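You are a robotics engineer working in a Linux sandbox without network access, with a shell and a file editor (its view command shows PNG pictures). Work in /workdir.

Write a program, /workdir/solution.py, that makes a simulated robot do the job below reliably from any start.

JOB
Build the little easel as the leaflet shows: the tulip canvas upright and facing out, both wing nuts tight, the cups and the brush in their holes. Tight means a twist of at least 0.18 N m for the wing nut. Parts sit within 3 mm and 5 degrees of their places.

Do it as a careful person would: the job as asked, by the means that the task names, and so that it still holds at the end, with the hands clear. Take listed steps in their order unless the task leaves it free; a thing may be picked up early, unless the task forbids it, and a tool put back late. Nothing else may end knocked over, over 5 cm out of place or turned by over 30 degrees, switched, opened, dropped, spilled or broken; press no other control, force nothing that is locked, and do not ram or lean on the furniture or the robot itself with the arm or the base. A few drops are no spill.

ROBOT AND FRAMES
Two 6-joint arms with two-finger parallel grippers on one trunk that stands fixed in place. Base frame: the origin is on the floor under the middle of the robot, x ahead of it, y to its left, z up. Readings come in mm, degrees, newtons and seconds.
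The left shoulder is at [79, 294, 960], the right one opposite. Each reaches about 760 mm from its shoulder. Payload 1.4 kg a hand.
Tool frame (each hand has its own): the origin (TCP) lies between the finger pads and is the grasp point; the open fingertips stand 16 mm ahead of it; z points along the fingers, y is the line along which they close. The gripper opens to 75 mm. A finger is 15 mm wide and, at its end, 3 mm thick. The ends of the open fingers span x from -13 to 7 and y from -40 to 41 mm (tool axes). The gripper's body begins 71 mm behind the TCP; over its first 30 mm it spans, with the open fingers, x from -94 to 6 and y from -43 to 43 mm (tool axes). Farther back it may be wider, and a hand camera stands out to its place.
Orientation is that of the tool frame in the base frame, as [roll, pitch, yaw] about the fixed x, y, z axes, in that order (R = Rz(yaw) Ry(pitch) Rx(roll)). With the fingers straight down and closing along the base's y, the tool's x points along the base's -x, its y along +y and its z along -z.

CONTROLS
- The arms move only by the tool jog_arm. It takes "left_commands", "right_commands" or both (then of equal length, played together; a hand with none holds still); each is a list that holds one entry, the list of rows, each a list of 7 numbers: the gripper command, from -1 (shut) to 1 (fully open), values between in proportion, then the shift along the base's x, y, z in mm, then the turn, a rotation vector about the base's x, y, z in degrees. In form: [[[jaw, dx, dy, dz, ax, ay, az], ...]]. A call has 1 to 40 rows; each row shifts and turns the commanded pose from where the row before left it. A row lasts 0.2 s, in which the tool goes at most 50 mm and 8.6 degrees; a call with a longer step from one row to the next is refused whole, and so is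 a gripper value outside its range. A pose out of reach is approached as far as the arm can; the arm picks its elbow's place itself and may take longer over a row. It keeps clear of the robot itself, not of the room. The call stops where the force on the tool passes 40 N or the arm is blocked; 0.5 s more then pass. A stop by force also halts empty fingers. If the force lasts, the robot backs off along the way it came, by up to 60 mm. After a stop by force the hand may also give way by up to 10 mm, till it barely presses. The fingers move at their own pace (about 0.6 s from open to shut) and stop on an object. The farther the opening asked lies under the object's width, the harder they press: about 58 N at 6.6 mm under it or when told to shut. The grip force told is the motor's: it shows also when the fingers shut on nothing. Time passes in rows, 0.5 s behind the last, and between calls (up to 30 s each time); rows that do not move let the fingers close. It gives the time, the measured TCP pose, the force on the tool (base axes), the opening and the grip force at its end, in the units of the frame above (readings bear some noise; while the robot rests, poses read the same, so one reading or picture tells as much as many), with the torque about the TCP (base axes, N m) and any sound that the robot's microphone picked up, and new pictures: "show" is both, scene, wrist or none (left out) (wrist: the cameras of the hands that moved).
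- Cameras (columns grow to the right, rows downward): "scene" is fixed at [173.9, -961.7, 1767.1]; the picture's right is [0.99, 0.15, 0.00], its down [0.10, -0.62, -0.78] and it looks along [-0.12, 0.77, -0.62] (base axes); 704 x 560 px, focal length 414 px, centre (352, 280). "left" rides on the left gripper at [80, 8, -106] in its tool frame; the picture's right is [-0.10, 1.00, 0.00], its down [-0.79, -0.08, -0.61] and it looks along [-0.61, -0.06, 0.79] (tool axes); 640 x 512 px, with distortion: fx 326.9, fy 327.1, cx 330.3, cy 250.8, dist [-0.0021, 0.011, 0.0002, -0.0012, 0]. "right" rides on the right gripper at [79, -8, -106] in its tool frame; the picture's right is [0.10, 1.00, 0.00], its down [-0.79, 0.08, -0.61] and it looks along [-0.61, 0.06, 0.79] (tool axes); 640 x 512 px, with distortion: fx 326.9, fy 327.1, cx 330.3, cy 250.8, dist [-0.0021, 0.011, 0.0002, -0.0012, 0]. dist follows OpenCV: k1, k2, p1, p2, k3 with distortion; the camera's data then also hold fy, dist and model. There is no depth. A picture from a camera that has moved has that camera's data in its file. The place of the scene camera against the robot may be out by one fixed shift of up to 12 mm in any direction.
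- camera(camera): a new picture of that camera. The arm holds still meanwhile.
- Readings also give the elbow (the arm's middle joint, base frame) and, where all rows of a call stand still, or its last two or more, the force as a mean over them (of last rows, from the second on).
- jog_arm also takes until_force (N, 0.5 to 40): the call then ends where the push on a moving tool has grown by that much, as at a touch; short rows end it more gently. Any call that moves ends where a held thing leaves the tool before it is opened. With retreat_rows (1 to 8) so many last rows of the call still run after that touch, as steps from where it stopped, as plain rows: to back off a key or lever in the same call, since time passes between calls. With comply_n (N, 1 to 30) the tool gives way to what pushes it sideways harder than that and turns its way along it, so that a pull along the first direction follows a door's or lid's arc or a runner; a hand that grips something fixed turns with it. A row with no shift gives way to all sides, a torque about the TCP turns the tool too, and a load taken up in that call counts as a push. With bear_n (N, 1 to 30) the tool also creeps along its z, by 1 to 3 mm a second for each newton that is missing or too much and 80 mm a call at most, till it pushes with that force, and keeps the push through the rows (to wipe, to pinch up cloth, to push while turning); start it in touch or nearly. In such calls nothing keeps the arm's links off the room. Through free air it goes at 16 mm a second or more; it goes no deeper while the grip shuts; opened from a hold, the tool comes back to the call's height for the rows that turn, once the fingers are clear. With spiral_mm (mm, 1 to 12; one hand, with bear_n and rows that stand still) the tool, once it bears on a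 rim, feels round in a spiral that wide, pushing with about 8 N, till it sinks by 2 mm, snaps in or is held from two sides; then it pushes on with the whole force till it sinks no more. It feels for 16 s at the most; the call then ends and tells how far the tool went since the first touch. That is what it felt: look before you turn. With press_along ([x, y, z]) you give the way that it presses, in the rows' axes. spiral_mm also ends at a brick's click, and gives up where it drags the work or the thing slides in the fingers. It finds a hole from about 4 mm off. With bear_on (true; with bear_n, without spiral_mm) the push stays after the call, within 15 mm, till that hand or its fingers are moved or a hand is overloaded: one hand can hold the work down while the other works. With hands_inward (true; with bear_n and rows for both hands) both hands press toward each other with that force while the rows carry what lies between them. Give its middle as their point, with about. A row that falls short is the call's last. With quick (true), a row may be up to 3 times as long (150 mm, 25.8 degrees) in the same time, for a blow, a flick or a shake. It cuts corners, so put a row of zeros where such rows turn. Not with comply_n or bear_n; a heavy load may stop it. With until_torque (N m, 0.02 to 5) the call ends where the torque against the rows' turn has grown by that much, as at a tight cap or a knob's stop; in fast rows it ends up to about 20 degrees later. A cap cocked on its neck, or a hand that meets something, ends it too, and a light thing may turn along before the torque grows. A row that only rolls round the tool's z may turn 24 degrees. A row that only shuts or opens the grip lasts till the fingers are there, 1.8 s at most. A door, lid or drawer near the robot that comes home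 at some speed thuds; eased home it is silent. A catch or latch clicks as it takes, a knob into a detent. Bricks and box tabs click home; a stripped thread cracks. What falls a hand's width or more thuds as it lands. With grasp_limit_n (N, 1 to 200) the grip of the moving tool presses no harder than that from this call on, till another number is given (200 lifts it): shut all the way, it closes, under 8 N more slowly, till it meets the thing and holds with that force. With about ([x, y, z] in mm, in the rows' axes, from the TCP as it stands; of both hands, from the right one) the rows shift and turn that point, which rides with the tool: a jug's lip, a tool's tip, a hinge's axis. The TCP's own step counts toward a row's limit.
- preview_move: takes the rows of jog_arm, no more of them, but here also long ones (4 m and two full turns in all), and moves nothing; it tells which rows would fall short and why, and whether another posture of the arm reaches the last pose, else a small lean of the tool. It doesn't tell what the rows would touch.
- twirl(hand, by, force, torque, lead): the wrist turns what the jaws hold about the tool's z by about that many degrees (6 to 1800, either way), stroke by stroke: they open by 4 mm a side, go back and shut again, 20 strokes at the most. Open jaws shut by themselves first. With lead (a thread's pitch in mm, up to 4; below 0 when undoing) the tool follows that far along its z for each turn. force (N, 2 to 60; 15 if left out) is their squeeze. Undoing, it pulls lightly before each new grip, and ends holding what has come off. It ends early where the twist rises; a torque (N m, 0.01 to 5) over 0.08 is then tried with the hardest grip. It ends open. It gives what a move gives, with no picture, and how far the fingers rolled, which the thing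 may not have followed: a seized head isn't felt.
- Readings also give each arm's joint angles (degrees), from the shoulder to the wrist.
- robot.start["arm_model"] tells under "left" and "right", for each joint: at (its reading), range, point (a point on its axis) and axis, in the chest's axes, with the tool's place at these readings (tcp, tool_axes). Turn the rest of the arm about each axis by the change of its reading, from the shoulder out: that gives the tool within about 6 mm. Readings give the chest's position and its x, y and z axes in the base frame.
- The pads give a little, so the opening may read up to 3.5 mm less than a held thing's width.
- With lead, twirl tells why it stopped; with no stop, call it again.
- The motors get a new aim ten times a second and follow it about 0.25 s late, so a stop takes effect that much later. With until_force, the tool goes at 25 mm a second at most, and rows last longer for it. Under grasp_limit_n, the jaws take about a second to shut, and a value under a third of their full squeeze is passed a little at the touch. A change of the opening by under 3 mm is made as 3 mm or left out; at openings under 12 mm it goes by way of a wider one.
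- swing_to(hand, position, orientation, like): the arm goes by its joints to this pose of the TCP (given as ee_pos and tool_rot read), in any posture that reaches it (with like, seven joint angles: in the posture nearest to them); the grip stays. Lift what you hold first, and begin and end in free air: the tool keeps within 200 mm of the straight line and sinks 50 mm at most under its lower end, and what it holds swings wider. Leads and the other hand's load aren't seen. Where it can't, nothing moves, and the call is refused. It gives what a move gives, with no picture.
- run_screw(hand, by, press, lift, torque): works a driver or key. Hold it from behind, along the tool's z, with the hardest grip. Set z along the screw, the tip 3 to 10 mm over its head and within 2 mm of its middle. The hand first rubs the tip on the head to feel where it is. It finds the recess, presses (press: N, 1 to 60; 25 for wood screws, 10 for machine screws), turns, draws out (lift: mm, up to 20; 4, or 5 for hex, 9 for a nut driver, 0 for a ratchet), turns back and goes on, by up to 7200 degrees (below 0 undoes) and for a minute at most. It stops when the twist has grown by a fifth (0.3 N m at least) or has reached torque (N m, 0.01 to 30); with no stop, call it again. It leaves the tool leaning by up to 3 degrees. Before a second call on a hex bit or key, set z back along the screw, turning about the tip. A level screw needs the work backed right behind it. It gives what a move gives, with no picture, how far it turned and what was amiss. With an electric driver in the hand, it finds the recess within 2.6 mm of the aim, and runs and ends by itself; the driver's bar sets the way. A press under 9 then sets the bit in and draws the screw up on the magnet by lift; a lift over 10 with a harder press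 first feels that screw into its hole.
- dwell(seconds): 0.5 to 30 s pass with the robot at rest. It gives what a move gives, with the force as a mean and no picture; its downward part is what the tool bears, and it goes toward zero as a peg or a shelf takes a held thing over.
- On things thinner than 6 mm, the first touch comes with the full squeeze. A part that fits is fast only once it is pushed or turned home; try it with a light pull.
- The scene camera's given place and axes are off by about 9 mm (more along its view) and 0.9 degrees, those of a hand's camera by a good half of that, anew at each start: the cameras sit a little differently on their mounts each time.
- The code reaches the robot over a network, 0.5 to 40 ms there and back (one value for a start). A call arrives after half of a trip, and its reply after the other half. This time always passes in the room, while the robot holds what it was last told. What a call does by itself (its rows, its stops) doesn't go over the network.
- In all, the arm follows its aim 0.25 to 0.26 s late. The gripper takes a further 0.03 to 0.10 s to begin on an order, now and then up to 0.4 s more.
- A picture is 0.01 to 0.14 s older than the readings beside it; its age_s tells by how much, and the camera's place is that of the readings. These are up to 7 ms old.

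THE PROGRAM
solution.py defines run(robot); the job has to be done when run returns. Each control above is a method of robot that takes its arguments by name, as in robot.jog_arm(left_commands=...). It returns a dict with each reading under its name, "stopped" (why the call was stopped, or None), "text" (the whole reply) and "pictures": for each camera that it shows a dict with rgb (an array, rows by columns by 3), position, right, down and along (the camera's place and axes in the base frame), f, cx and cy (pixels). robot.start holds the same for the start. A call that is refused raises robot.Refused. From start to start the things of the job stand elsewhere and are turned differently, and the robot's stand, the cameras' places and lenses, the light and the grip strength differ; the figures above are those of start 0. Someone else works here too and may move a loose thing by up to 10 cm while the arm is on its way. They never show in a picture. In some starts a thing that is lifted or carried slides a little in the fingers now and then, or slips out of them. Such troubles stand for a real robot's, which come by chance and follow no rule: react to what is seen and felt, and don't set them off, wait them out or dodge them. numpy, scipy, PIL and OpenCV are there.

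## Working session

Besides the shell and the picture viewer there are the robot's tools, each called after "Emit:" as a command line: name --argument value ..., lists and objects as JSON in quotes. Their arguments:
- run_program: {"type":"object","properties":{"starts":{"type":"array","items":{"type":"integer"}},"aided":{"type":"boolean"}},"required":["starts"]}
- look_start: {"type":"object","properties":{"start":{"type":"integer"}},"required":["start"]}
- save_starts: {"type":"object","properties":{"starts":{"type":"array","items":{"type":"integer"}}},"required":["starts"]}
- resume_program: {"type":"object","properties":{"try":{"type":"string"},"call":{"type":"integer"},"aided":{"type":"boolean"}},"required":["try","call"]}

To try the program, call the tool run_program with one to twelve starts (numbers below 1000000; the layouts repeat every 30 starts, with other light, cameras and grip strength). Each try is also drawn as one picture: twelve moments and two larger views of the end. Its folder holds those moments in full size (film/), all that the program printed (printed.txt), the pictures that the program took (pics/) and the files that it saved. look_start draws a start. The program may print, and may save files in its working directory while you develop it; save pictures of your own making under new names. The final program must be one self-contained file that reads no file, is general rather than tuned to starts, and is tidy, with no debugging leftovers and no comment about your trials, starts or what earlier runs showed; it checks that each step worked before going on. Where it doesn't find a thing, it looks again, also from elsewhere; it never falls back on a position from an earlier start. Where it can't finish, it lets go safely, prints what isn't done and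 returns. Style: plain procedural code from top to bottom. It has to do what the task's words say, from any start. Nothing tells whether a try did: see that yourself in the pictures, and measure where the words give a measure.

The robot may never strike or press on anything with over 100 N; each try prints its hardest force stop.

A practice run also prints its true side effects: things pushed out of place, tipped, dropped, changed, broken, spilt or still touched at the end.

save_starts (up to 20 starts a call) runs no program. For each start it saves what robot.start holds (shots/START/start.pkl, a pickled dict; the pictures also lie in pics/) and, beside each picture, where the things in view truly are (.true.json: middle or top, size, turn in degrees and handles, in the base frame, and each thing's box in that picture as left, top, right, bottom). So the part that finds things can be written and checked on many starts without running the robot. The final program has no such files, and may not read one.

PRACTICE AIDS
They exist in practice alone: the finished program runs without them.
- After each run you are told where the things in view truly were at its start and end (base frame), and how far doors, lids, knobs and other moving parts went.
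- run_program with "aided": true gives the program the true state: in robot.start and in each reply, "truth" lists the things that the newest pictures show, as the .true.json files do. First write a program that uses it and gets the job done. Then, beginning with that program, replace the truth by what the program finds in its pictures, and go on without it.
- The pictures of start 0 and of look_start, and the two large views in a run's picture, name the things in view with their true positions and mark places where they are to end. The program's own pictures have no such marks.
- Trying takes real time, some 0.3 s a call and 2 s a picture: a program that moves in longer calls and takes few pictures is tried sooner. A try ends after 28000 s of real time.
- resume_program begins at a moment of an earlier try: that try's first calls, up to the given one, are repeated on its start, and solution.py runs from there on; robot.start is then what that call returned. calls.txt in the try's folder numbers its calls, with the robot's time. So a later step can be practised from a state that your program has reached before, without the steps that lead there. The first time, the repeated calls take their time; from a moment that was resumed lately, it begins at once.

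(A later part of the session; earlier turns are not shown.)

```bash
cd /workdir && cat src/job.py
```

```text
# ---------------------------------------------------------------- sliding the base to where all steps are within reach

RIM = np.array([(x, y, -18) for x in np.linspace(-120, 120, 25) for y in np.linspace(-75, 75, 16) if abs(x) == 120 or abs(y) == 75])


def base_room(poses, thing):
    """How near the base comes to the thing in each of the poses."""
    return room(apply(poses, RIM), np.full(len(RIM), 5.0), boxes_of(thing['model'], thing['pose']))


def room_to_stay(poses, stay):
    """How near the base comes, in each of the poses, to the things that stay where they are; -1 off the table."""
    free = np.min([base_room(poses, S['things'][name]) for name in stay], 0)
    return np.where(on_table(apply(poses, RIM * [0.85, 0.8, 1]), 0).all(1), free, -1)


def site_cost(site):
    """How awkward the steps are with the base at that site."""
    total = 0
    for step in STEPS[S['done']:]:
        things, kind = scene_at(site, step), step['kind']
        cost = both_hands(place_costs, step, things)[0]
        poses = np.array([thing['pose'] for thing in S['things'].values() if thing['kind'] == kind])
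        if kind in STORED and len(poses):
            cost = np.minimum((both_hands(pick_costs, kind, poses, scenery(things))[0] + cost[:, None]).min((0, 2)).max(), cost.min() + 15)
        total += cost.min()
        if np.isinf(total):
            break
        if kind == 'peg':
            beside = [scene_at(site @ shift(x, y), step) for x, y in ((6, 0), (-6, 0), (0, 6), (0, -6))]
            total += 4 * sum(np.isinf(both_hands(pinch_costs, step, scene, 4)[0].min()) for scene in beside)
    return total


def fixtures():
    return [name for name, thing in S['things'].items() if thing['kind'] in HOLDERS + STORED]


def choose_site():
    """Settles on the pose for the base that best weighs easy steps against a long slide."""
    W, stay = S['things']['base']['pose'], fixtures()
    x, y, yaw = np.array(list(itertools.product(range(385, 440, 15), range(-220, 221, 20), range(-110, -69, 10)))).T
    sites = np.concatenate([[W], shift(x, y, W[2, 3]) @ rz(yaw)])
    cost = norm(gap(W, sites)[:, :2]) / 60 + np.abs(gap(W, sites)[:, 5]) / 40 + (3 + S['done']) * (np.arange(len(sites)) > 0)
    cost += ((sites[:, 0, 3] - 410) / 25) ** 2 + (sites[:, 1, 3] / 150) ** 2 + (wrap(yaw_of(sites) + 90) / 20) ** 2
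    cost[1:] += np.where(room_to_stay(sites[1:], stay) > 9, 0, np.inf)
    cost += 3 * np.sum([base_room(sites, thing) < 8 for thing in without('base', *stay).values()], 0)
    cost += sum(6 * (norm(gap(site, sites)) < 12) for site in S['shunned'])
    tried = {}
    while np.isfinite(cost.min()) and np.isfinite(list(tried.values())).sum() < 8 and len(tried) < 40:
        k = cost.argmin()
        tried[k], cost[k] = cost[k] + site_cost(sites[k]), np.inf
        cost += 1.5 * (norm(gap(sites[k], sites)) < 25)
    log('sites', *['%s %.0f: %.1f' % (sites[k][:2, 3].round(), yaw_of(sites[k]), tried[k]) for k in tried])
    for k in sorted(tried, key=tried.get)[:4]:
        tried[k] += 3 * sum(np.isinf(site_cost(sites[k] @ shift(x, y))) for x, y in ((4, 4), (-4, -4), (4, -4), (-4, 4)) if k > 0)
        if tried[k] == min(tried.values()):
            break
    if np.isinf(min(tried.values(), default=np.inf)):
        raise Trouble('there is no room to build the easel')
    S['site'] = sites[min(tried, key=tried.get)]
    return True


def slides(start, site, count=600):
    """Ways to slide the base to the site, each turning it mostly at one place, and their lengths."""
    chance, way = np.random.default_rng(0), gap(start, site)
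    paths, lengths = [], []
    for k in range(count):
        turn = way[5] - 360 * np.sign(way[5]) * (abs(way[5]) > 120 and k % 2)
        via = way[:2] * chance.uniform() + chance.normal(0, 60, 2) * chance.uniform() * (k > 1)
        first, second = np.sort(chance.uniform(-0.7, 1.7, 2).clip(0, 1))
        keys = np.array([(0, 0, 0), (*via, turn * first), (*via, turn * second), (*way[:2], turn)])
        gone = np.concatenate([[0], np.cumsum(norm(np.diff(keys, axis=0) * [1, 1, 2]) + 1e-6)])
        paths.append(nudged(start, np.column_stack([np.interp(np.linspace(0, gone[-1], 31), gone, key) for key in keys.T])))
        lengths.append(gone[-1])
    return np.array(paths), np.array(lengths)


def holds(path, things):
    """The moves, each with one grip, that take the base along the path; None if a stretch is out of reach."""
    cost, T = both_hands(pick_costs, 'base', path, scenery(things))
    cost, moves, first = cost + grip_costs('base', boxes_of(S['things']['base']['model'], np.eye(4))[1:]), [], 0
    while first < len(path) - 1:
        worst = np.maximum.accumulate(cost[:, first:], 1)
        gain = np.arange(worst.shape[1])[:, None] * 6.0 / len(path) - worst - 50 * (np.arange(worst.shape[1]) == 0)[:, None]
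        gain[:, -1] += 2
        side, count, grip = np.unravel_index(gain.argmax(), gain.shape)
        if count == 0:
            return None
        moves.append(dict(name='base', hand=list(SIDE)[side], grip=KINDS['base']['grips'][grip], T=T[side, first, grip], askew=0.0,
                          path=path[first:first + count + 1], cost=2 + worst[side, count, grip]))
        first += count
    return moves


def plan_slide(stay):
    """The path for the base, the parts that lie in its way, and the first move along it."""
    W = S['things']['base']['pose']
    paths, lengths = slides(W, S['site'])
    poses, loose = paths.reshape(-1, 4, 4), list(without('base', *stay))
    free = room_to_stay(poses, stay).reshape(len(paths), -1)
    free = (free - np.minimum(free[:, :1] - 7, 0) * np.linspace(1, 0, free.shape[1])).min(1)
    near = np.array([base_room(poses, S['things'][name]).reshape(len(paths), -1) for name in loose])
    hit = (near < np.minimum(near[:, :, :1] - 2, 10)).any(2).T
    cost = np.where(free > 4, lengths / 100 + 20 / np.maximum(free, 1) + 3 * hit.sum(1), np.inf)
    plans = []
    for k in np.argsort(cost)[:40]:
        if np.isinf(cost[k]) or len(plans) > 3:
            break
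        blockers = [name for name, touched in zip(loose, hit[k]) if touched]
        moves = holds(paths[k], without('base', *blockers))
        plans += [(cost[k] + sum(move['cost'] for move in moves), paths[k], blockers, moves)] if moves else []
    if not plans:
        raise Trouble('the base cannot be slid to a place within reach')
    cost, path, blockers, moves = min(plans, key=lambda plan: plan[0])
    log('slide plan', cost, path[[0, 15, -1], :2, 3].ravel(), blockers, [(move['hand'], len(move['path']), round(move['cost'], 1)) for move in moves])
    return path, blockers, moves[0]


def slide(move):
    """Grips the wall between the cup holes and slides the base along the move's path."""
    hand = move['hand']
    grasp(move)
    held = S['held']
    poses = move['path'] @ inv(held['pose'])
    poses = frame(np.linspace(1, 0, len(poses))[:, None] * gap(poses[0], tool(hand))[:3]) @ poses
    forces = 3.5 * unit(np.diff(poses[:, :3, 3], axis=0))
    drive(hand, poses[1:], forces, PAD[:3, 3], (12, 4))
    force, lead = forces[-1], 0.0
    for _ in range(6):
        off, turn = off_by(hand, poses[-1], PAD[:3, 3]) * [1, 1, 0], gap(poses[-1], tool(hand))[5]
        log('  trailing', off, turn, force)
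        if norm(off) < 2.2 and abs(turn) < 1.5:
            break
        force, lead = force - 0.13 * off, np.clip(lead - 0.7 * turn, -5, 5)
        force *= min(8 / norm(force), 1)
        drive(hand, [turned(poses[-1], PAD[:3, 3], lead * UP)] * 3, force, PAD[:3, 3], (6, 2))
    held['weight'] = 0
    relax(hand)
    pose = tool(hand) @ held['pose']
    log('slid', gap(move['path'][-1], pose))
    S['held'], S['things']['base'] = None, easel(shift(*pose[:2, 3], move['path'][0, 2, 3]) @ rz(yaw_of(pose)))
    set_grip(hand, wide('base'))
    retreat(hand)
    if not follow_base([look(hand)], 20):
        S['doubts'].add('base')


def carry_out(move):
    """Makes a planned move of a part from one place on the table to another."""
    log('=== MOVE', move['name'], move['hand'], move['cost'], move['askew'], move['spot'][:2, 3] if 'spot' in move else move.get('path', [None])[-1])
    if np.isinf(move['cost']):
        raise Trouble('the ' + move['name'] + ' is out of reach')
    if 'motion' in move:
        return push(move)
    pick(move)
    put_down(move['hand'], move['spot'])
    if move['askew']:
        S['doubts'].add(move['name'])


def at_site():
    way = gap(S['things']['base']['pose'], S['site'])
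    return norm(way[:2]) < 9 and abs(way[5]) < 4


def place_base():
    """Clears the way for the base and slides it on towards its site. True once it is there."""
    stay = fixtures()
    while not at_site():
        path, blockers, first = plan_slide(stay)
        if not blockers:
            slide(first)
            return False
        swept = [box for pose in path[::2] for box in boxes_of(BASE, pose)]
        swept += [(T, low - 8, high + 8) for T, low, high in swept]
        for name in blockers:
            move = any_move([name], None, swept)
            if np.isfinite(move['cost']):
                carry_out(move)
                return False
        stay += blockers
    if np.isinf(site_cost(S['things']['base']['pose'])):
        S['shunned'].append(S['site'])
        return not choose_site()
    S['home'] = S['things']['base']['pose']
    return True


def tidy_up():
    """Moves one part that would be out of reach once the easel has grown. True if there is none."""
    for name, thing in without('base').items():
        kind = thing['kind']
        if kind not in HOLDERS + STORED:
            then = scene_at(S['site'], last_step(kind))
            now, later = (both_hands(pick_costs, kind, thing['pose'][None], scenery(dict(then, base=base)))[0] + own_costs(kind)
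                          for base in (S['things']['base'], then['base']))
            behind = norm(apply(inv(S['site']) @ thing['pose'], thing['model']['points'])[:, :2] - [0, 150]).min() < 200
            if later.min() > now.min() + 2 or np.isinf(later.min()) and behind:
                move = any_move([name], None)
                if np.isfinite(move['cost']):
                    carry_out(move)
                    return False
    return True


def learn_site():
    """Looks at the base from several sides, so that the arms are best known where they will work."""
    S['marks'].append(S['things']['base']['pose'])
    for hand in SIDE:
        park(OTHER[hand])
        study_base(hand, 3)
    S['site'] = S['things']['base']['pose']
    return True


# ---------------------------------------------------------------- the job

def build(step):
    """Makes the next move for this step."""
    S['site'] = S['things']['base']['pose']
    names = [name for name, thing in S['things'].items() if step['kind'] in thing['kind']]
    move = any_move(names, step)
    if 'goal' not in move or np.isinf(move['cost']):
        return carry_out(move)
    log('=== FIT', move['name'], move['hand'], move['cost'])
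    pick(move)
    before = S['failed']
    S['failed'] = before + [move, dict(move, T=S['site'] @ move['goal'] @ move['grip']['pose'])]
    hands = bring(step, move['goal'])
    checkpoint(goal=move['goal'], hands=hands)
    S['held']['fitting'] = True
    insert(step, move['goal'], hands)
    S['failed'] = before
    release(step, move['goal'])


def release(step, goal):
    """Lets go of the part in the easel, and notes it as still to be checked."""
    hand = S['held']['hand']
    seat = frame(step['out'] * height_of(step, goal) * (step['kind'] in ('peg', 'nut'))) @ goal
    relax(hand)
    held = let_go(hand)
    S['things'][held['name']] = dict(new_thing(held['kind'], S['things']['base']['pose'] @ seat), seat=seat, by=hand)
    S['unchecked'] = held['name']
    retreat(hand)


def in_the_way(name, step):
    """The part that leaves the hands no room to press the peg home, or None."""
    near = [None] + [other for distance, other in neighbours([S['things'][name]['pose'][:3, 3]], name)]
    return next((other for k, other in enumerate(near) if np.isfinite(both_hands(pinch_costs, step, without(*near[:k + 1]))[0].min())), None)


def check(step):
    """Counts the step as done if its part is seen in its place; else the part has to be sought."""
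    name, before = S['unchecked'], S['things']['base']['pose']
    if S['riding']:
        S['things'][name], S['riding'] = dict(S['riding'], pose=before @ S['riding']['seat']), None
        S['things']['base'] = easel(before)
    blocker = step['kind'] == 'peg' and in_the_way(name, step)
    if blocker:
        return carry_out(any_move([blocker], None))
    there = screw_down(name, step) if step['kind'] == 'nut' else is_there(name, step)
    log_truth(name)
    if there and step['kind'] == 'peg' and not pinch_home(name, step):
        raise Trouble('the ' + name + ' would not go home')
    if not there:
        hunt('base')
        if norm(gap(before, S['things']['base']['pose'])) > 7:
            raise Trouble('the easel has been moved')
    S['unchecked'] = None
    if not there:
        S['doubts'].add(name)
        raise Trouble('the ' + name + ' did not stay in its place')
    del S['things'][name]
    S.update(done=S['done'] + 1, failed=[])
    S['things']['base'] = easel(S['things']['base']['pose'])


def free_hands():
    """Puts down what a hand still holds and draws both hands back from the work."""
    held = S['held']
    if held and held.pop('fitting', False):
        hand, step = held['hand'], STEPS[S['done']]
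        S['goal'][hand], W = tool(hand), S['things']['base']['pose']
        goal = min(step['goal'] @ KINDS[held['kind']]['same'], key=lambda goal: norm(gap(W @ goal, tool(hand) @ held['pose'])[3:]))
        glide(hand, frame(W[:3, :3] @ step['out'] * max(step['lead'] + 12 - height_of(step, goal), 0)) @ tool(hand), 4)
        if held['kind'] == 'peg' and height_of(step, goal) < step['lead'] + 2:
            release(step, goal)
    if S['held'] and held['kind'] == 'base':
        S['things']['base'] = easel(tool(held['hand']) @ let_go(held['hand'])['pose'])
        S['doubts'].add('base')
    elif S['held']:
        park(OTHER[held['hand']])
        put_down(held['hand'], held['source'])
    for hand in SIDE:
        if tool(hand)[2, 3] < TABLE + 230:
            S['lag'][hand] = np.zeros(6)
            retreat(hand, 30)
    S['upset'] = False


def has_strayed():
    """True if the easel has been pushed far from its site, or to where a step can't be done."""
    W = S['things']['base']['pose']
    away = norm(gap(S['home'], W) * [1, 1, 0, 0, 0, 2])
    return away > 35 or away > 2 and np.isinf(site_cost(W))


def prepare_anew():
    """Has the site settled again; a part that is still to be checked counts as one with the easel meanwhile."""
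    S['prepared'] = 0
    if S['unchecked'] in S['things']:
        S['riding'] = S['things'].pop(S['unchecked'])
        S['things']['base'] = easel(S['things']['base']['pose'])


PREPARATIONS = (choose_site, place_base, learn_site, tidy_up)


def work_on(troubled):
    """Does the one thing that is due next."""
    if S['upset']:
        free_hands()
    elif S['doubts']:
        hunt(min(S['doubts']))
    elif S['prepared'] > 1 and (troubled or not S['unchecked']) and has_strayed():
        prepare_anew()
    elif S['prepared'] < len(PREPARATIONS):
        S['prepared'] += PREPARATIONS[S['prepared']]()
    elif S['unchecked']:
        check(STEPS[S['done']])
    else:
        build(STEPS[S['done']])


def finish_step():
    """Works till one more step is done, and sorts out whatever goes wrong on the way."""
    done, troubles = S['done'], []
    while S['done'] == done:
        try:
            checkpoint()
            work_on(any(troubles))
            troubles.append(None)
        except (Trouble, S['robot'].Refused, ValueError) as trouble:
            log('TROUBLE', trouble, '' if isinstance(trouble, Trouble) else __import__('traceback').format_exc())
            S['upset'] = True
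            troubles.append(Trouble(trouble))
        if len(troubles) > 70 or sum(map(bool, troubles)) > 9:
            raise next(filter(None, troubles[::-1]), Trouble('the parts keep getting in each other\'s way'))


def run(robot):
    begin(robot)
    try:
        survey()
        while S['done'] < len(STEPS):
            finish_step()
        print('The easel is built.')
    except Trouble as trouble:
        print('Stopped because', trouble, '- still to be fitted:', ', '.join(step['kind'] for step in STEPS[S['done']:]))
        with contextlib.suppress(Trouble):
            free_hands()
    for hand in SIDE:
        with contextlib.suppress(Trouble):
            park(hand)
    log_end()
```

```bash
cd /workdir && sed -n 1,560p src/work.py
```

```text
# ---------------------------------------------------------------- going places

def load_of(hand):
    held = S['held']
    if held is None or held['hand'] != hand:
        return None
    balls = fill(held['model'])
    return np.column_stack([apply(held['pose'], balls[:, :3]), balls[:, 3]])


def travel(hand, T, width=None):
    """Takes the tool to T on a way that is free of all that is known, the slower the less room there is."""
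    if hand in S['adrift']:
        anchor(hand)
    load, start, boxes = load_of(hand), angles(hand), obstacles(hand)
    path = route(hand, start, solve_arm(hand, T)[0], width or opening(hand), boxes, load)
    if path is None:
        raise Trouble('no free way for the ' + hand + ' arm')
    q = finely([start] + path, 7)
    free = minimum_filter1d(clearance(hand, q, width or opening(hand), boxes, load), 13)
    rows = np.cumsum(1 / np.clip(free / 4, 2.5, 10)).astype(int)
    S['goal'][hand], S['lag'][hand] = T, np.zeros(6)
    aims = in_rows(hand, beyond(hand, q[np.diff(rows, append=-1) != 0]), (42, 7.5) if load is None else (30, 6))
    if len(aims) > 1:
        aims = np.concatenate([aims[:-1], between(aims[-2], aims[-1], 6)[[2, 4, 5]]])
    if not send(hand, aims, width) or hand not in S['adrift'] and norm(gap(tool(hand), T)[:3]) > 16:
        log('stopped off', gap(T, tool(hand)))
        anchor(hand)
        S['goal'][hand] = tool(hand)
        raise Trouble('the ' + hand + ' arm was stopped on its way')
    if hand in S['adrift']:
        anchor(hand)
        S['goal'][hand] = tool(hand)


def posture(hand, x, y, z, yaw, pitch):
    """A tool pose given for the left hand, mirrored for the right one."""
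    return shift(x, SIDE[hand] * y, z) @ rz(SIDE[hand] * yaw) @ ry(-pitch) @ frame(R=DOWN)


def park(hand):
    T = posture(hand, 250, 480, 1000, 30, 10)
    if norm(gap(tool(hand), T)[:3]) > 30:
        travel(hand, T, 75)


def effort(hand, poses, width, boxes, least=2.0):
    """How awkward it is to pass through poses (stations, candidates, 4, 4); infinite where it can't be done."""
    q, slack = solve_arm(hand, poses)
    slack = slack.min(0)
    cost = np.full(len(slack), np.inf)
    for some in np.array_split(np.nonzero(slack > 3)[0], len(slack) // 3000 + 1):
        if len(some):
            free, bulk = np.reshape(clearances(hand, q[:, some].reshape(-1, 6), width, boxes), (2, len(q), -1)).min(1).clip(1)
            cost[some] = np.where(free > least, 8 / (slack[some] - 1) + 5 / free + 20 / (bulk + 6) - 0.43, np.inf)
    return cost


# ---------------------------------------------------------------- looking closely

def firmness(pose, shifts, turns):
    """A prior in a model's own frame, from spreads along and about the axes that its pose is given in."""
    R = np.kron(np.eye(2), pose[:3, :3])
    return R.T @ np.diag(1 / np.square([*shifts, *turns])) @ R


def in_front(view, name):
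    """The other things, as they might hide this one in the view."""
    others = [(thing['model'], inv(view['pose']) @ thing['pose']) for key, thing in S['things'].items() if key != name]
    held, other = S['held'], OTHER[view['hand']]
    if held:
        others.append((held['model'], inv(view['pose']) @ tool(held['hand']) @ held['pose']))
    return others + [(PLATFORM, inv(view['pose'])), (bulky(round(opening(other)), other), inv(view['pose']) @ tool(other))]


def sight(view, name, reach=0, slack=4.0):
    """Fits a thing that rests on the table to the view, near where it was last seen."""
    thing, others = S['things'][name], in_front(view, name)
    prior = inv(view['pose']) @ thing['pose']
    start = best_shift(view, thing['model'], prior, reach, others) if reach else prior
    hold = firmness(thing['pose'], (slack, slack, 1.0), (0.3, 0.3, slack))
    result = fit(view, thing['model'], start, hold, others, (6, 4, 2.5, 1.5, 1, 0.8) if reach else (2.5, 1.5, 1, 0.8), prior)
    result['pose'] = view['pose'] @ result['C']
    log_fit(view, name, thing['model'], result, others, gap(thing['pose'], result['pose']))
    return result


def lookouts(hand, point, distance, boxes, count=500):
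    """Tool poses, in free air and within reach, from which the hand's camera sees the point."""
    chance = S['chance']
    heading = np.degrees(np.arctan2(point[1] - 300 * SIDE[hand], point[0] - 60))
    turn = rz(heading + chance.uniform(-110, 110, count)) @ ry(chance.uniform(-60, 20, count)) @ rx(chance.uniform(-30, 30, count))
    poses = frame(point) @ turn @ frame(R=DOWN) @ shift(0.37 * distance - 80, 0, 106 - 0.93 * distance)
    return poses[np.isfinite(effort(hand, poses[None], 75, boxes, 25)) & (poses[:, 2, 3] > TABLE + 80)]


def look_at(hand, name, distance):
    """A view of the thing from about that distance, from where most of it is in sight."""
    thing = S['things'][name]
    poses = lookouts(hand, thing['pose'][:3, 3], distance, obstacles(hand))[:8]
    views = [dict(S['blank'][hand], pose=T @ S['mount'][hand]) for T in poses]
    shown = [len(contour(view, thing['model'], inv(view['pose']) @ thing['pose'], in_front(view, name))[0]) for view in views]
    if shown:
        travel(hand, poses[np.argmax(shown)], 75)
    return look(hand)


def study_base(hand, count):
    """Looks at the base from postures unlike those before, which teaches the arm's errors."""
    for _ in range(count):
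        poses = lookouts(hand, S['things']['base']['pose'][:3, 3], 250, obstacles(hand))
        if len(poses) == 0:
            return
        before = np.array([np.zeros(6)] + [s['q'] for s in S['sights'] if s['hand'] == hand])
        travel(hand, poses[norm(solve_arm(hand, poses)[0][:, None] - before).min(1).argmax()], 75)
        view = look(hand)
        result = fit(view, BASE, best_shift(view, BASE, inv(view['pose']) @ S['marks'][-1], 25), [15, 15, 15, 4, 4, 4],
                     in_front(view, 'base'), (6, 4, 2.5, 1.5, 1, 0.8))
        log_fit(view, 'study', BASE, result, (), gap(S['marks'][-1], view['pose'] @ result['C']))
        if result['support'] > 0.75 and result['count'] > 100:
            note_sight(view, result, len(S['marks']) - 1)
            calibrate()
            S['things']['base']['pose'] = S['marks'][-1]
        elif result['support'] < 0.5 and result['count'] > 100:
            S['doubts'].add('base')
            raise Trouble('the base is not where it was')


# ---------------------------------------------------------------- choosing a grip

def grip_poses(kind):
    return np.array([grip['pose'] for grip in KINDS[kind]['grips']])


def wide(kind, askew=0.0):
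    """The opening with which the fingers come down on a part, when turned askew to it by so many degrees."""
    a, width = np.radians(abs(askew)), KINDS[kind]['grips'][0]['width']
    return width + 16 + 150 * a if kind == 'canvas' else (width + 24 * np.sin(a)) / np.cos(a) + 16 - 8 * (a > 0)


def way_up(kind, T, askew):
    """The shift from the grip to where the tool hovers; a canvas that has been tilted in its slot comes out aslant."""
    return 30 * unit(UP - T[..., :3, 1] * T[..., 2:3, 1]) if kind == 'canvas' and askew else HOVER * UP


def both_hands(function, *arguments):
    return [np.array(part) for part in zip(*[function(hand, *arguments) for hand in SIDE])]


def distrust(hand, T):
    """The extra cost of tool poses like those that have failed in this step."""
    return sum(3 * np.exp(-norm((T - move['T']) * [3, 3, 3, 0.02]).sum(-1)) for move in S['failed'] if move['hand'] == hand)


def pick_costs(hand, kind, poses, boxes, askew=0.0):
    """For each pose of a part and each grip: the least cost of taking it so, and the tool's pose for that.

    A part that is gripped askew turns into line as the fingers shut: the canvas tilts in its slot, all else turns on the table.
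    """
    G, same = grip_poses(kind), KINDS[kind]['same']
    T = poses[:, None, None] @ same[:, None] @ G
    pivots = frame(apply(T, PAD[:3, 3])) if kind != 'canvas' else poses[:, None, None] @ shift(z=6.5) @ ry(90)
    T = pivots @ rz(askew) @ inv(pivots) @ T
    cost = np.full(T.shape[:3], np.inf)
    some = (T[..., 2, 2] < -0.3) & (np.abs(T[..., 2, 1]) < 0.22) & (wide(kind, askew) <= 75)
    lifts = frame(np.array([0, 0.45, 1])[:, None, None] * way_up(kind, T[some], askew))
    cost[some] = effort(hand, lifts @ T[some], wide(kind, askew), boxes)
    if kind == 'washer':
        cost[some] += effort(hand, T[some][None], 20, boxes, 1.5) / 2 + 10 * (apply(T[some], (0, 0, 16))[:, 2] < TABLE + 1.5)
    cost += distrust(hand, T)
    best = cost.argmin(1)
    index = np.arange(len(poses))[:, None], best, np.arange(len(G))
    return cost[index], T[index]


def place_costs(hand, step, things):
    """For each grip: the least cost of putting the part in its place with it, and the part's goal in the base for that."""
    kind = step['kind']
    G, width = grip_poses(kind), KINDS[kind]['grips'][0]['width']
    goals = step['goal'] @ (spins(rz, 15) if kind == 'nut' else KINDS[kind]['same'])
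    stations = [frame(step['out'] * height) for height in np.linspace(5 * (kind in ('washer', 'nut')), step['lead'], 4)]
    stations += [frame(step['hover'])]
    T = (things['base']['pose'] @ np.array(stations))[:, None, None] @ goals[:, None] @ G
    boxes = scenery(things) + [(np.eye(4), np.array(ROBOT[0][0]) - 15, np.array(ROBOT[0][1]) + 15)]
    cost = effort(hand, T.reshape(len(stations), -1, 4, 4), min(width + 8, 75), boxes, 1.2).reshape(T.shape[1:3]) + distrust(hand, T[0])
    after = both_hands(pinch_costs if kind == 'peg' else wrench_costs, step, things, 3)[0].min() / 2 if kind in ('peg', 'nut') else 0
    return cost.min(0) + own_costs(kind) + after, goals[cost.argmin(0)]


def grip_costs(kind, boxes):
    """The grips' own costs; infinite for those in which the hand would meet these boxes of the part."""
    balls = np.vstack([hand_balls(round(wide(kind))), [87, 0, -115, 24]])
    free = room(apply(grip_poses(kind), balls[:, :3]), balls[:, 3], boxes)
    return np.array([grip['cost'] for grip in KINDS[kind]['grips']]) + np.where(free > 2, 0, np.inf)


@functools.lru_cache(20)
def own_costs(kind):
    return grip_costs(kind, boxes_of(KINDS[kind]['model'], np.eye(4)))


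@functools.lru_cache(20)
def built(count):
    """The easel after so many steps."""
    return joined((BASE, np.eye(4)), *[(KINDS[step['kind']]['model'], step['goal']) for step in STEPS[:count]])


def easel(pose):
    """The base with all that has been fitted to it; it is recognised by its own edges alone."""
    return {'kind': 'base', 'model': dict(BASE, solids=built(S['done'] + bool(S['riding']))['solids']), 'pose': pose}


def scene_at(site, step):
    """The easel at the site as it will be before the step, with all that will still be in its holder then."""
    count = [other is step for other in STEPS].index(True)
    gone = [other['kind'] for other in STEPS[:count + 1]]
    things = {name: thing for name, thing in S['things'].items() if thing['kind'] in HOLDERS + STORED and thing['kind'] not in gone}
    return dict(things, base={'model': built(count), 'pose': site})


def last_step(kind):
    return [step for step in STEPS if step['kind'] in kind][-1]


def free_spots(kind, boxes, count=160):
    """Poses in which such a part could rest on the table with room about it."""
    model = KINDS[kind]['model']
    balls, chance = fill(model, 30), np.random.default_rng(S['done'] + len(S['failed']))
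    x, y, yaw = chance.uniform([240, -560, 0], [520, 560, 360], (4000, 3)).T
    poses = shift(x, y, TABLE) @ rz(yaw) @ centred(model, KINDS[kind]['rest'])
    centres = apply(poses, balls[:, :3])
    free = room(centres, balls[:, 3], boxes, 35) * on_table(centres, 35).all(1)
    order = np.argsort(-free, kind='stable')[:count]
    return poses[order[free[order] > 5]]


def next_move(name, step, things, keep_off=()):
    """The cheapest next move of the part among these things: into the easel, or to a spot from which it gets there.

    Without a step the part is only put by for later, clear of the boxes keep_off.
    """
    kind, pose, boxes = S['things'][name]['kind'], S['things'][name]['pose'][None], scenery(things)

    def move(cost, T, askew=0.0, **target):
        side, grip = np.unravel_index(cost.argmin(), cost.shape)
        return dict(name=name, cost=cost.min(), hand=list(SIDE)[side], grip=KINDS[kind]['grips'][grip], T=T[side, 0, grip], askew=askew,
                    **{key: value[side, grip] for key, value in target.items()})

    take, T = both_hands(pick_costs, kind, pose, boxes)
    finish, goals, tipped = take[:, 0] + np.inf, T[:, 0], kind == 'tipped cup'
    if not tipped:
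        finish, goals = both_hands(place_costs, step or last_step(kind), things if step else scene_at(S['site'], last_step(kind)))
    moves = [move(take[:, 0] + finish + (0 if step else np.inf), T, goal=goals)]
    if moves[0]['cost'] < 5 or np.isinf(finish).all() and not tipped:
        return moves[0]
    later = boxes + boxes_of(built(len(STEPS)), S['site'])
    pegs_due = any(other['kind'] == 'peg' for other in STEPS[S['done']:])
    taken = later + list(keep_off) + [(inv(S['site']), *box) for box in ELBOW_ROOM[:1 + pegs_due]]
    spots = np.concatenate([free_spots(way, taken) for way in [kind, 'cup'][:1 + tipped]])
    if len(spots) == 0:
        return moves[0]
    at_spot, tools = both_hands(pick_costs, kind, spots, later)
    for _ in range(3):
        to_go = np.where(tipped & (spots[:, 2, 2] > 0.9), 0, (at_spot + finish[:, None]).min((0, 2)))
        onward = at_spot + own_costs(kind) + to_go[:, None] + (8 if kind in STORED else 3)
        finish = np.minimum(finish, onward.min(1))
    spot = np.take_along_axis(tools, onward.argmin(1)[:, None, :, None, None], 1)[:, 0] @ inv(grip_poses(kind))
    moves.append(move(take[:, 0] + onward.min(1), T, spot=spot))
    for askew in np.outer(KINDS[kind].get('askew', (8, 16, 25, 35)), (1, -1)).ravel():
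        if min(m['cost'] for m in moves) > 9 + abs(askew) / 8 + 5 * (kind in STORED):
            take, T = both_hands(pick_costs, kind, pose, boxes, askew)
            extra = abs(askew) / 2 if kind == 'canvas' else 2 + abs(askew) / 8
            moves.append(move(take[:, 0] + onward.min(1) + extra, T, askew, spot=spot))
    return min(moves, key=lambda m: m['cost'])


def neighbours(points, *but):
    """The parts that can be put aside, each after its distance from the points, the nearest first."""
    return sorted((norm(apply(thing['pose'], thing['model']['points'])[:, None] - points).min(), name)
                  for name, thing in without(*but).items() if thing['kind'] not in ('base', 'washer', 'brush') + HOLDERS)


def plan_move(name, step, keep_off=(), waiting=()):
    """The part's next move or, if other parts are in its way, the next move of one of these."""
    move, things = next_move(name, step, without(name), keep_off), S['things']
    if move['cost'] < 20 or len(waiting) > 1:
        return move
    near = [things[name]['pose'][:3, 3]] + [apply(S['site'], spot) for spot in ((0, -110, 0), (-170, 30, 0), (170, 30, 0)) if step]
    blockers = [other for distance, other in neighbours(near, name, *waiting)[:6]]
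    easier = next_move(name, step, without(name, *blockers), keep_off)
    if not easier['cost'] + 12 < move['cost']:
        return move
    for other in blockers[::-1]:
        fewer = [blocker for blocker in blockers if blocker != other]
        trial = next_move(name, step, without(name, *fewer), keep_off) if fewer else move
        if trial['cost'] < easier['cost'] + 8:
            blockers, easier = fewer, trial
    keep_off = list(keep_off) + arm_boxes(easier['hand'], solve_arm(easier['hand'], easier['T'])[0])
    firsts = [plan_move(other, None, keep_off, (*waiting, name)) for other in blockers]
    moves = [dict(first, cost=first['cost'] + easier['cost'] + 8 * (len(blockers) - 1)) for first in firsts]
    return min(moves + [move], key=lambda option: option['cost'])


def fingers_behind(hand, point, ahead, top, boxes, count):
    """Poses in which the shut fingers, just over the table, would first touch a part up to that high at the point.

    Gives them with the way up from there and the height of the touch. Where room is scarce, more are drawn round the roomiest.
    """
    balls, heading = hand_balls(0), np.degrees(np.arctan2(point[1] - 300 * SIDE[hand], point[0] - 60))
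    leans = S['chance'].uniform([-140, -64, -62, 5], [140, 40, 62, top + 5], (count, 4))
    for spread in (5, 3, 2, 0):
        turns = rz(heading + leans[:, 0]) @ ry(leans[:, 1]) @ rx(leans[:, 2]) @ frame(R=DOWN)
        at = apply(turns, balls[:, :3])
        height = at[..., 2] - (at[..., 2] - balls[:, 3]).min(1, keepdims=True) + 1.5
        first = np.arange(len(at)), np.where(height < leans[:, 3:], at @ ahead + balls[:, 3], -np.inf).argmax(1)
        T = frame(point * [1, 1, 0] + (TABLE + height[first])[:, None] * UP - at[first] - balls[first[1], 3:] * ahead) @ turns
        up = 12 * UP - 20 * T[:, :3, 2]
        q, slack = solve_arm(hand, frame([up, 0 * up]) @ T)
        slack -= 360 * (balls[(height - balls[:, 3]).argmin(1), 3] > 3)
        some = np.argsort(-slack.min(0))[:max((slack.min(0) > 0).sum(), 1)]
        ease = np.minimum(slack[:, some], clearance(hand, q[:, some].reshape(-1, 6), 0, boxes).reshape(2, -1)).min(0)
        if (ease > 5).sum() > 8 or ease.max() < -4 * spread:
            break
        leans = np.tile(leans[some[np.argsort(-ease)[:10]]], (25, 1))
        leans[10:, :3] += S['chance'].normal(0, spread, leans[10:, :3].shape)
    some = some[ease > 2]
    return T[some], up[some], height[first][some]


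def pushes(kind, pose, boxes, tries):
    """The pushes that a part can be given, square to a side: at the middle they shift it, near one end they turn it about the other."""
    model, found = KINDS[kind]['model'], []
    middle, own = apply(pose, KINDS[kind]['middle']) * [1, 1, 0] + (TABLE + 4) * UP, boxes_of(model, pose)
    balls, size, core = fill(model, 12), np.ptp(bounds(model)), [(T, low + 1.5, high - 1.5) for T, low, high in own]
    centres, gone = apply(pose, balls[:, :3]), np.arange(0, min(1.3 * size + 10, 110), 18)
    for turn, end in itertools.product(range(0, 360, 90 if size > 60 else 30), (0, -1, 1)):
        ahead, across = rz(yaw_of(pose @ inv(KINDS[kind]['rest'])) + turn)[:3, :2].T
        length = np.ptp(centres @ across)
        if end and length < 60:
            continue
        ray = middle + 0.3 * end * length * across - np.arange(150.0)[:, None] * ahead
        start = ray[np.nonzero(room(ray[:, None], np.zeros(1), own) < 6)[0].max()]
        pivot = middle - (0.45 * end * length or 1e5) * across
        motions = frame(pivot) @ rz(-np.degrees(gone / ((start - pivot) @ across))) @ frame(-pivot)
        free = room(apply(motions, centres), balls[:, 3], boxes)
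        count = np.cumprod((free > np.minimum(free[0] - 1 + gone / 6, 5)) & on_table(apply(motions, centres), -20).all(1)).sum()
        path = apply(motions, start) - start + 6 * ahead
        far = norm(np.abs(apply(motions, middle)[:, :2]) - [60, 300]).clip(480)
        toil = 3 + gone / 60 + (far - far[0]).clip(0) / 3
        for hand in list(SIDE) * int(count > 1):
            T, up, height = fingers_behind(hand, start, ahead, centres[:, 2].max() + 5 - TABLE, boxes + core, tries)
            if len(T) == 0:
                continue
            cost = effort(hand, frame([up, 0 * up]) @ T, 0, boxes, 4) + height / 8
            cost += effort(hand, frame([up, up / 2, 0 * up]) @ T, 0, own, 2.5) / 4
            some, worst = np.argsort(cost)[:40], 0
            for k in range(1, count):
                worst = np.maximum(worst, effort(hand, (frame(path[k]) @ T[some])[None], 0, boxes, 4))
                best = (cost[some] + worst).argmin()
                found.append(dict(cost=cost[some[best]] + worst[best] + toil[k], hand=hand, T=T[some[best]], askew=0.0,
                                  up=up[some[best]], path=path[:k + 1], motion=motions[k], pose=motions[k] @ pose))
    return [push for push in found if np.isfinite(push['cost'])]


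def plan_push(name):
    """The first of up to three pushes that bring a part to where it can be gripped, or None."""
    kind, boxes = S['things'][name]['kind'], scenery(without(name))
    plans = [dict(name=name, pose=S['things'][name]['pose'], cost=0)]
    for depth in range(3):
        plans = [{**push, **plan, 'pose': push['pose'], 'cost': plan['cost'] + push['cost']}
                 for plan in plans for push in pushes(kind, plan['pose'], boxes, max(14000 // len(plans) ** 2, 500))]
        if not plans:
            break
        poses = np.array([plan['pose'] for plan in plans])
        cost = np.min([(both_hands(pick_costs, kind, poses, boxes, askew)[0] + own_costs(kind)).min((0, 2)) + abs(askew) / 5
                       for askew in (0, -16, 16)], 0) * 2 + [plan['cost'] for plan in plans]
        if np.isfinite(cost.min()):
            return plans[cost.argmin()]
        plans = [plans[k] for k in np.random.default_rng(0).permutation(len(plans))[:20]]
    return None


def make_room(name, keep_off):
    """The move of a neighbour that leaves no room for a push, or None."""
    points = apply(S['things'][name]['pose'], S['things'][name]['model']['points'])
    keep_off = list(keep_off) + [(np.eye(4), points.min(0) - 130, points.max(0) + 130)]
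    moves = (next_move(other, None, without(other), keep_off) for distance, other in neighbours(points, name) if distance < 130)
    return next((move for move in moves if np.isfinite(move['cost'])), None)


def any_move(names, step, keep_off=()):
    """The cheapest next move of one of these parts; failing that, a push for a part that is hard to grip where it lies."""
    move = min((plan_move(name, step, keep_off) for name in names), key=lambda move: move['cost'])
    for name in dict.fromkeys([*names, move['name']]) if move['cost'] > 40 else ():
        kind, pose = S['things'][name]['kind'], S['things'][name]['pose']
        take = both_hands(pick_costs, kind, pose[None], scenery(without(name)))[0] + own_costs(kind)
        if kind not in STORED + ('cup',) and take.min() > 8:
            first = plan_push(name) or np.isinf(move['cost']) and make_room(name, keep_off)
            if first:
                return first
    return move


HOLDERS = ('rack', 'stand', 'leaflet')
STORED = ('canvas', 'washer', 'brush')
# What the hands need free round the easel: before it, and at its sides till the pegs are in.
ELBOW_ROOM = np.array([[(-130, -230, 12), (130, 0, 200)], [(-215, -70, -8), (215, 130, 200)]])
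HOVER = 45.0


# ---------------------------------------------------------------- taking and putting

def retreat(hand, distance=HOVER):
    """Draws the open hand straight back to where it has most room."""
    T, boxes = tool(hand), obstacles(hand)
    ways = unit([UP, UP - T[:3, 2], -T[:3, 2], -T[:3, 2] * [1, 1, 0.2]])
    q, slack = solve_arm(hand, frame(ways * np.linspace(0.15, 1, 6)[:, None, None] * distance) @ T)
    free = clearance(hand, q.reshape(-1, 6), opening(hand), boxes).reshape(6, -1)
    score = np.minimum(free.min(0), 3) * 10 + free[-1] + 10 * np.minimum(slack.min(0), 0)
    S['goal'][hand] = T
    glide(hand, frame(ways[score.argmax()] * distance) @ T, 8)


def close_look(move, up, width):
    """Hovers over the part, and gives the move's tool pose anew for where the part is seen to be."""
    hand, name, thing = move['hand'], move['name'], S['things'][move['name']]
    park(OTHER[hand])
    roomy = clearance(hand, solve_arm(hand, frame([0.7 * up, up]) @ move['T'])[0], 75, obstacles(hand)).min() > 8
    S['failed'].append(move)
    travel(hand, frame(up) @ move['T'], 75 if roomy else width)
    result = sight(tinted(look(hand)), name, 21)
    if result['count'] < 25:
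        result = sight(tinted(look_at(hand, name, 170)), name, 21)
        travel(hand, frame(up) @ move['T'], width)
    if result['support'] < (0.7 if np.ptp(bounds(thing['model'])) > 60 else 0.55) - 0.15 * ('hunted' in thing):
        S['doubts'].add(name)
        raise Trouble('the ' + name + ' is not where it was')
    S['failed'].pop()
    before, slid = thing['pose'], gap(thing['pose'], result['pose'])
    thing['pose'] = nudged(before, slid[[0, 1, 5]])
    return shift(z=slid[2]) @ thing['pose'] @ inv(before) @ move['T']


def push(move):
    """Sets the shut fingers down behind the part and pushes it over the table."""
    hand, name, path, up = (move[key] for key in ('hand', 'name', 'path', 'up'))
    T, thing, ahead = close_look(move, up, 0), S['things'][name], unit(path[-1] - path[-2])
    glide(hand, frame(up) @ T, width=0)
    settle(hand, T, (0, 0, 16), 1.2, tries=3, step=6)
    drive(hand, frame(path) @ T, ahead * KINDS[thing['kind']]['weight'] / 2, pace=(5, 3))
    log('pushed along', path[-1], gap(T, tool(hand)))
    S['doubts'].add(name)
    S['failed'].append(move)
    glide(hand, frame(-7 * ahead) @ S['goal'][hand], 4)
    thing['pose'] = move['motion'] @ thing['pose']
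    retreat(hand, 30)


def grasp(move):
    """Takes hold of a part as planned, after a close look at it. Gives the way up from there."""
    hand, name, grip, askew = (move[key] for key in ('hand', 'name', 'grip', 'askew'))
    thing = S['things'][name]
    kind, up = KINDS[thing['kind']], way_up(thing['kind'], move['T'], askew)
    T = close_look(move, up, wide(thing['kind'], askew))
    S['failed'].append(move)
    glide(hand, frame(up * 0.6) @ T, width=wide(thing['kind'], askew))
    settle(hand, frame(6 * unit(up)) @ T, PAD[:3, 3], 1.2, tries=3)
    settle(hand, T, PAD[:3, 3], 0.8, tries=3)
    if grip['dip']:
        glide(hand, shift(z=-grip['dip']) @ T, 1.5)
    set_grip(hand, 0, 2, grasp_limit_n=kind.get('force', 200))
    log('gripped', name, opening(hand), S['now'][hand + '_gripper_force'], off_by(hand, T, PAD[:3, 3]))
    if not grip['width'] - 4.5 < opening(hand) < (wide(thing['kind'], askew) - 4 if askew else grip['width'] + 2 + 3 * (name == 'base')):
        set_grip(hand, wide(thing['kind'], askew))
        S['doubts'].add(name)
        raise Trouble('the fingers missed the ' + name)
    S['failed'].pop()
    pose = inv(grip['pose'])
    slid = gap(pose @ frame(kind['middle']), inv(tool(hand)) @ T @ pose @ frame(kind['middle'])) * [1, 0, 1, 0, 1, 0]
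    pose = frame(apply(pose, kind['middle']) + slid[:3], rot(slid[3:]) @ pose[:3, :3]) @ inv(frame(kind['middle']))
    S['held'] = dict(S['things'].pop(name), name=name, hand=hand, pose=pose, taken=pose, weight=kind['weight'],
                     width=min(opening(hand), grip['width'] - 2), source=thing['pose'])
    return up


def pick(move):
    hand, up = move['hand'], grasp(move)
    if move['askew']:
        relax(hand)
    load, lifts = load_of(hand), frame(np.array([[0.3], [0.5], [0.75], [1]]) * up) @ S['goal'][hand]
    free = room(apply(lifts, load[:, :3]), load[:, 3], scenery({})) > 4
    glide(hand, lifts[max(np.cumprod(free).sum() - 1, 0)], 8)
    log('lifted', gap(S['goal'][hand], tool(hand)))


def let_go(hand):
    held, S['held'] = S['held'], None
    drive(hand, [S['goal'][hand]] * 3, width=min(opening(hand) + 10, 75))
    return held


def put_down(hand, pose):
    """Sets the held part down on the table at pose."""
    T = pose @ inv(S['held']['pose'])
    travel(hand, shift(z=HOVER) @ T)
    settle(hand, shift(z=6) @ T, PAD[:3, 3], 1.5, tries=2)
    glide(hand, shift(z=-1) @ T, 3)
    held = let_go(hand)
    S['things'][held['name']] = new_thing(held['kind'], pose)
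    retreat(hand)


def easel_parts(step):
    """The model, in the base's frame, of what the step's part fits into, and how well its place is known.

    The uprights have play, so only the edges near the mouth count for what goes onto them.
    """
    model, mouths = built(S['done']), apply(frame(step['out'] * step['lead']) @ step['goal'], np.array(step['tips'], float))
    height = mouths[0, 2]
    if height <= 0:
        model = S['things']['base']['model']
    else:
        near = (norm(model['points'][:, None] - mouths).min(1) < 55) & (model['points'][:, 2] > 0.1)
        rods = [rod for rod in model['rods'] if norm(rod[0] - mouths).min() < 55]
        model = dict(model, rods=rods, **{key: model[key][near] for key in ('points', 'tangents', 'ids')})
    play = 1.5 + height / 100
    return model, known_about(frame(mouths.mean(0)), (play, play, 1.0), (0.3, 0.3, 0.3 + play / 5))


def around(view):
    """What may hide the held part and what may hide its mate, placed in the view."""
    held, back = S['held'], inv(view['pose'])
    hand, W = back @ tool(held['hand']), back @ S['things']['base']['pose']
    others = [(thing['model'], back @ thing['pose']) for name, thing in S['things'].items()
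              if name != 'base' and norm(thing['pose'][:2, 3] - S['things']['base']['pose'][:2, 3]) < 330]
    if view['hand'] != held['hand']:
        others.append((bulky(round(opening(held['hand'])), held['hand']), hand))
    return others + [(S['things']['base']['model'], W)], others + [(held['model'], hand @ held['pose'])]


def slop(C, point):
    """The spread, in a model's frame, that a fit has beyond its own reckoning: most along the line of sight."""
    line = (inv(C)[:3, 3] - point) * 0.008
    spread = np.diag(np.square([0.1] * 3 + [0.15] * 3))
    spread[:3, :3] += np.outer(line, line)
    return spread


def edge_info(view, model, C, others):
    """What the model's edges would tell about its pose in the view; a sliver of it counts for little."""
    points, tangents, _ = contour(view, model, C, others)
    if len(points) < 8:
        return np.zeros((6, 6))
    J = slope(view, C, points, image_edges(view, C, points, tangents)[1])
    return J.T @ J / 4 * min(len(points) / 50, 1) ** 8


def watch(step, goal):
```

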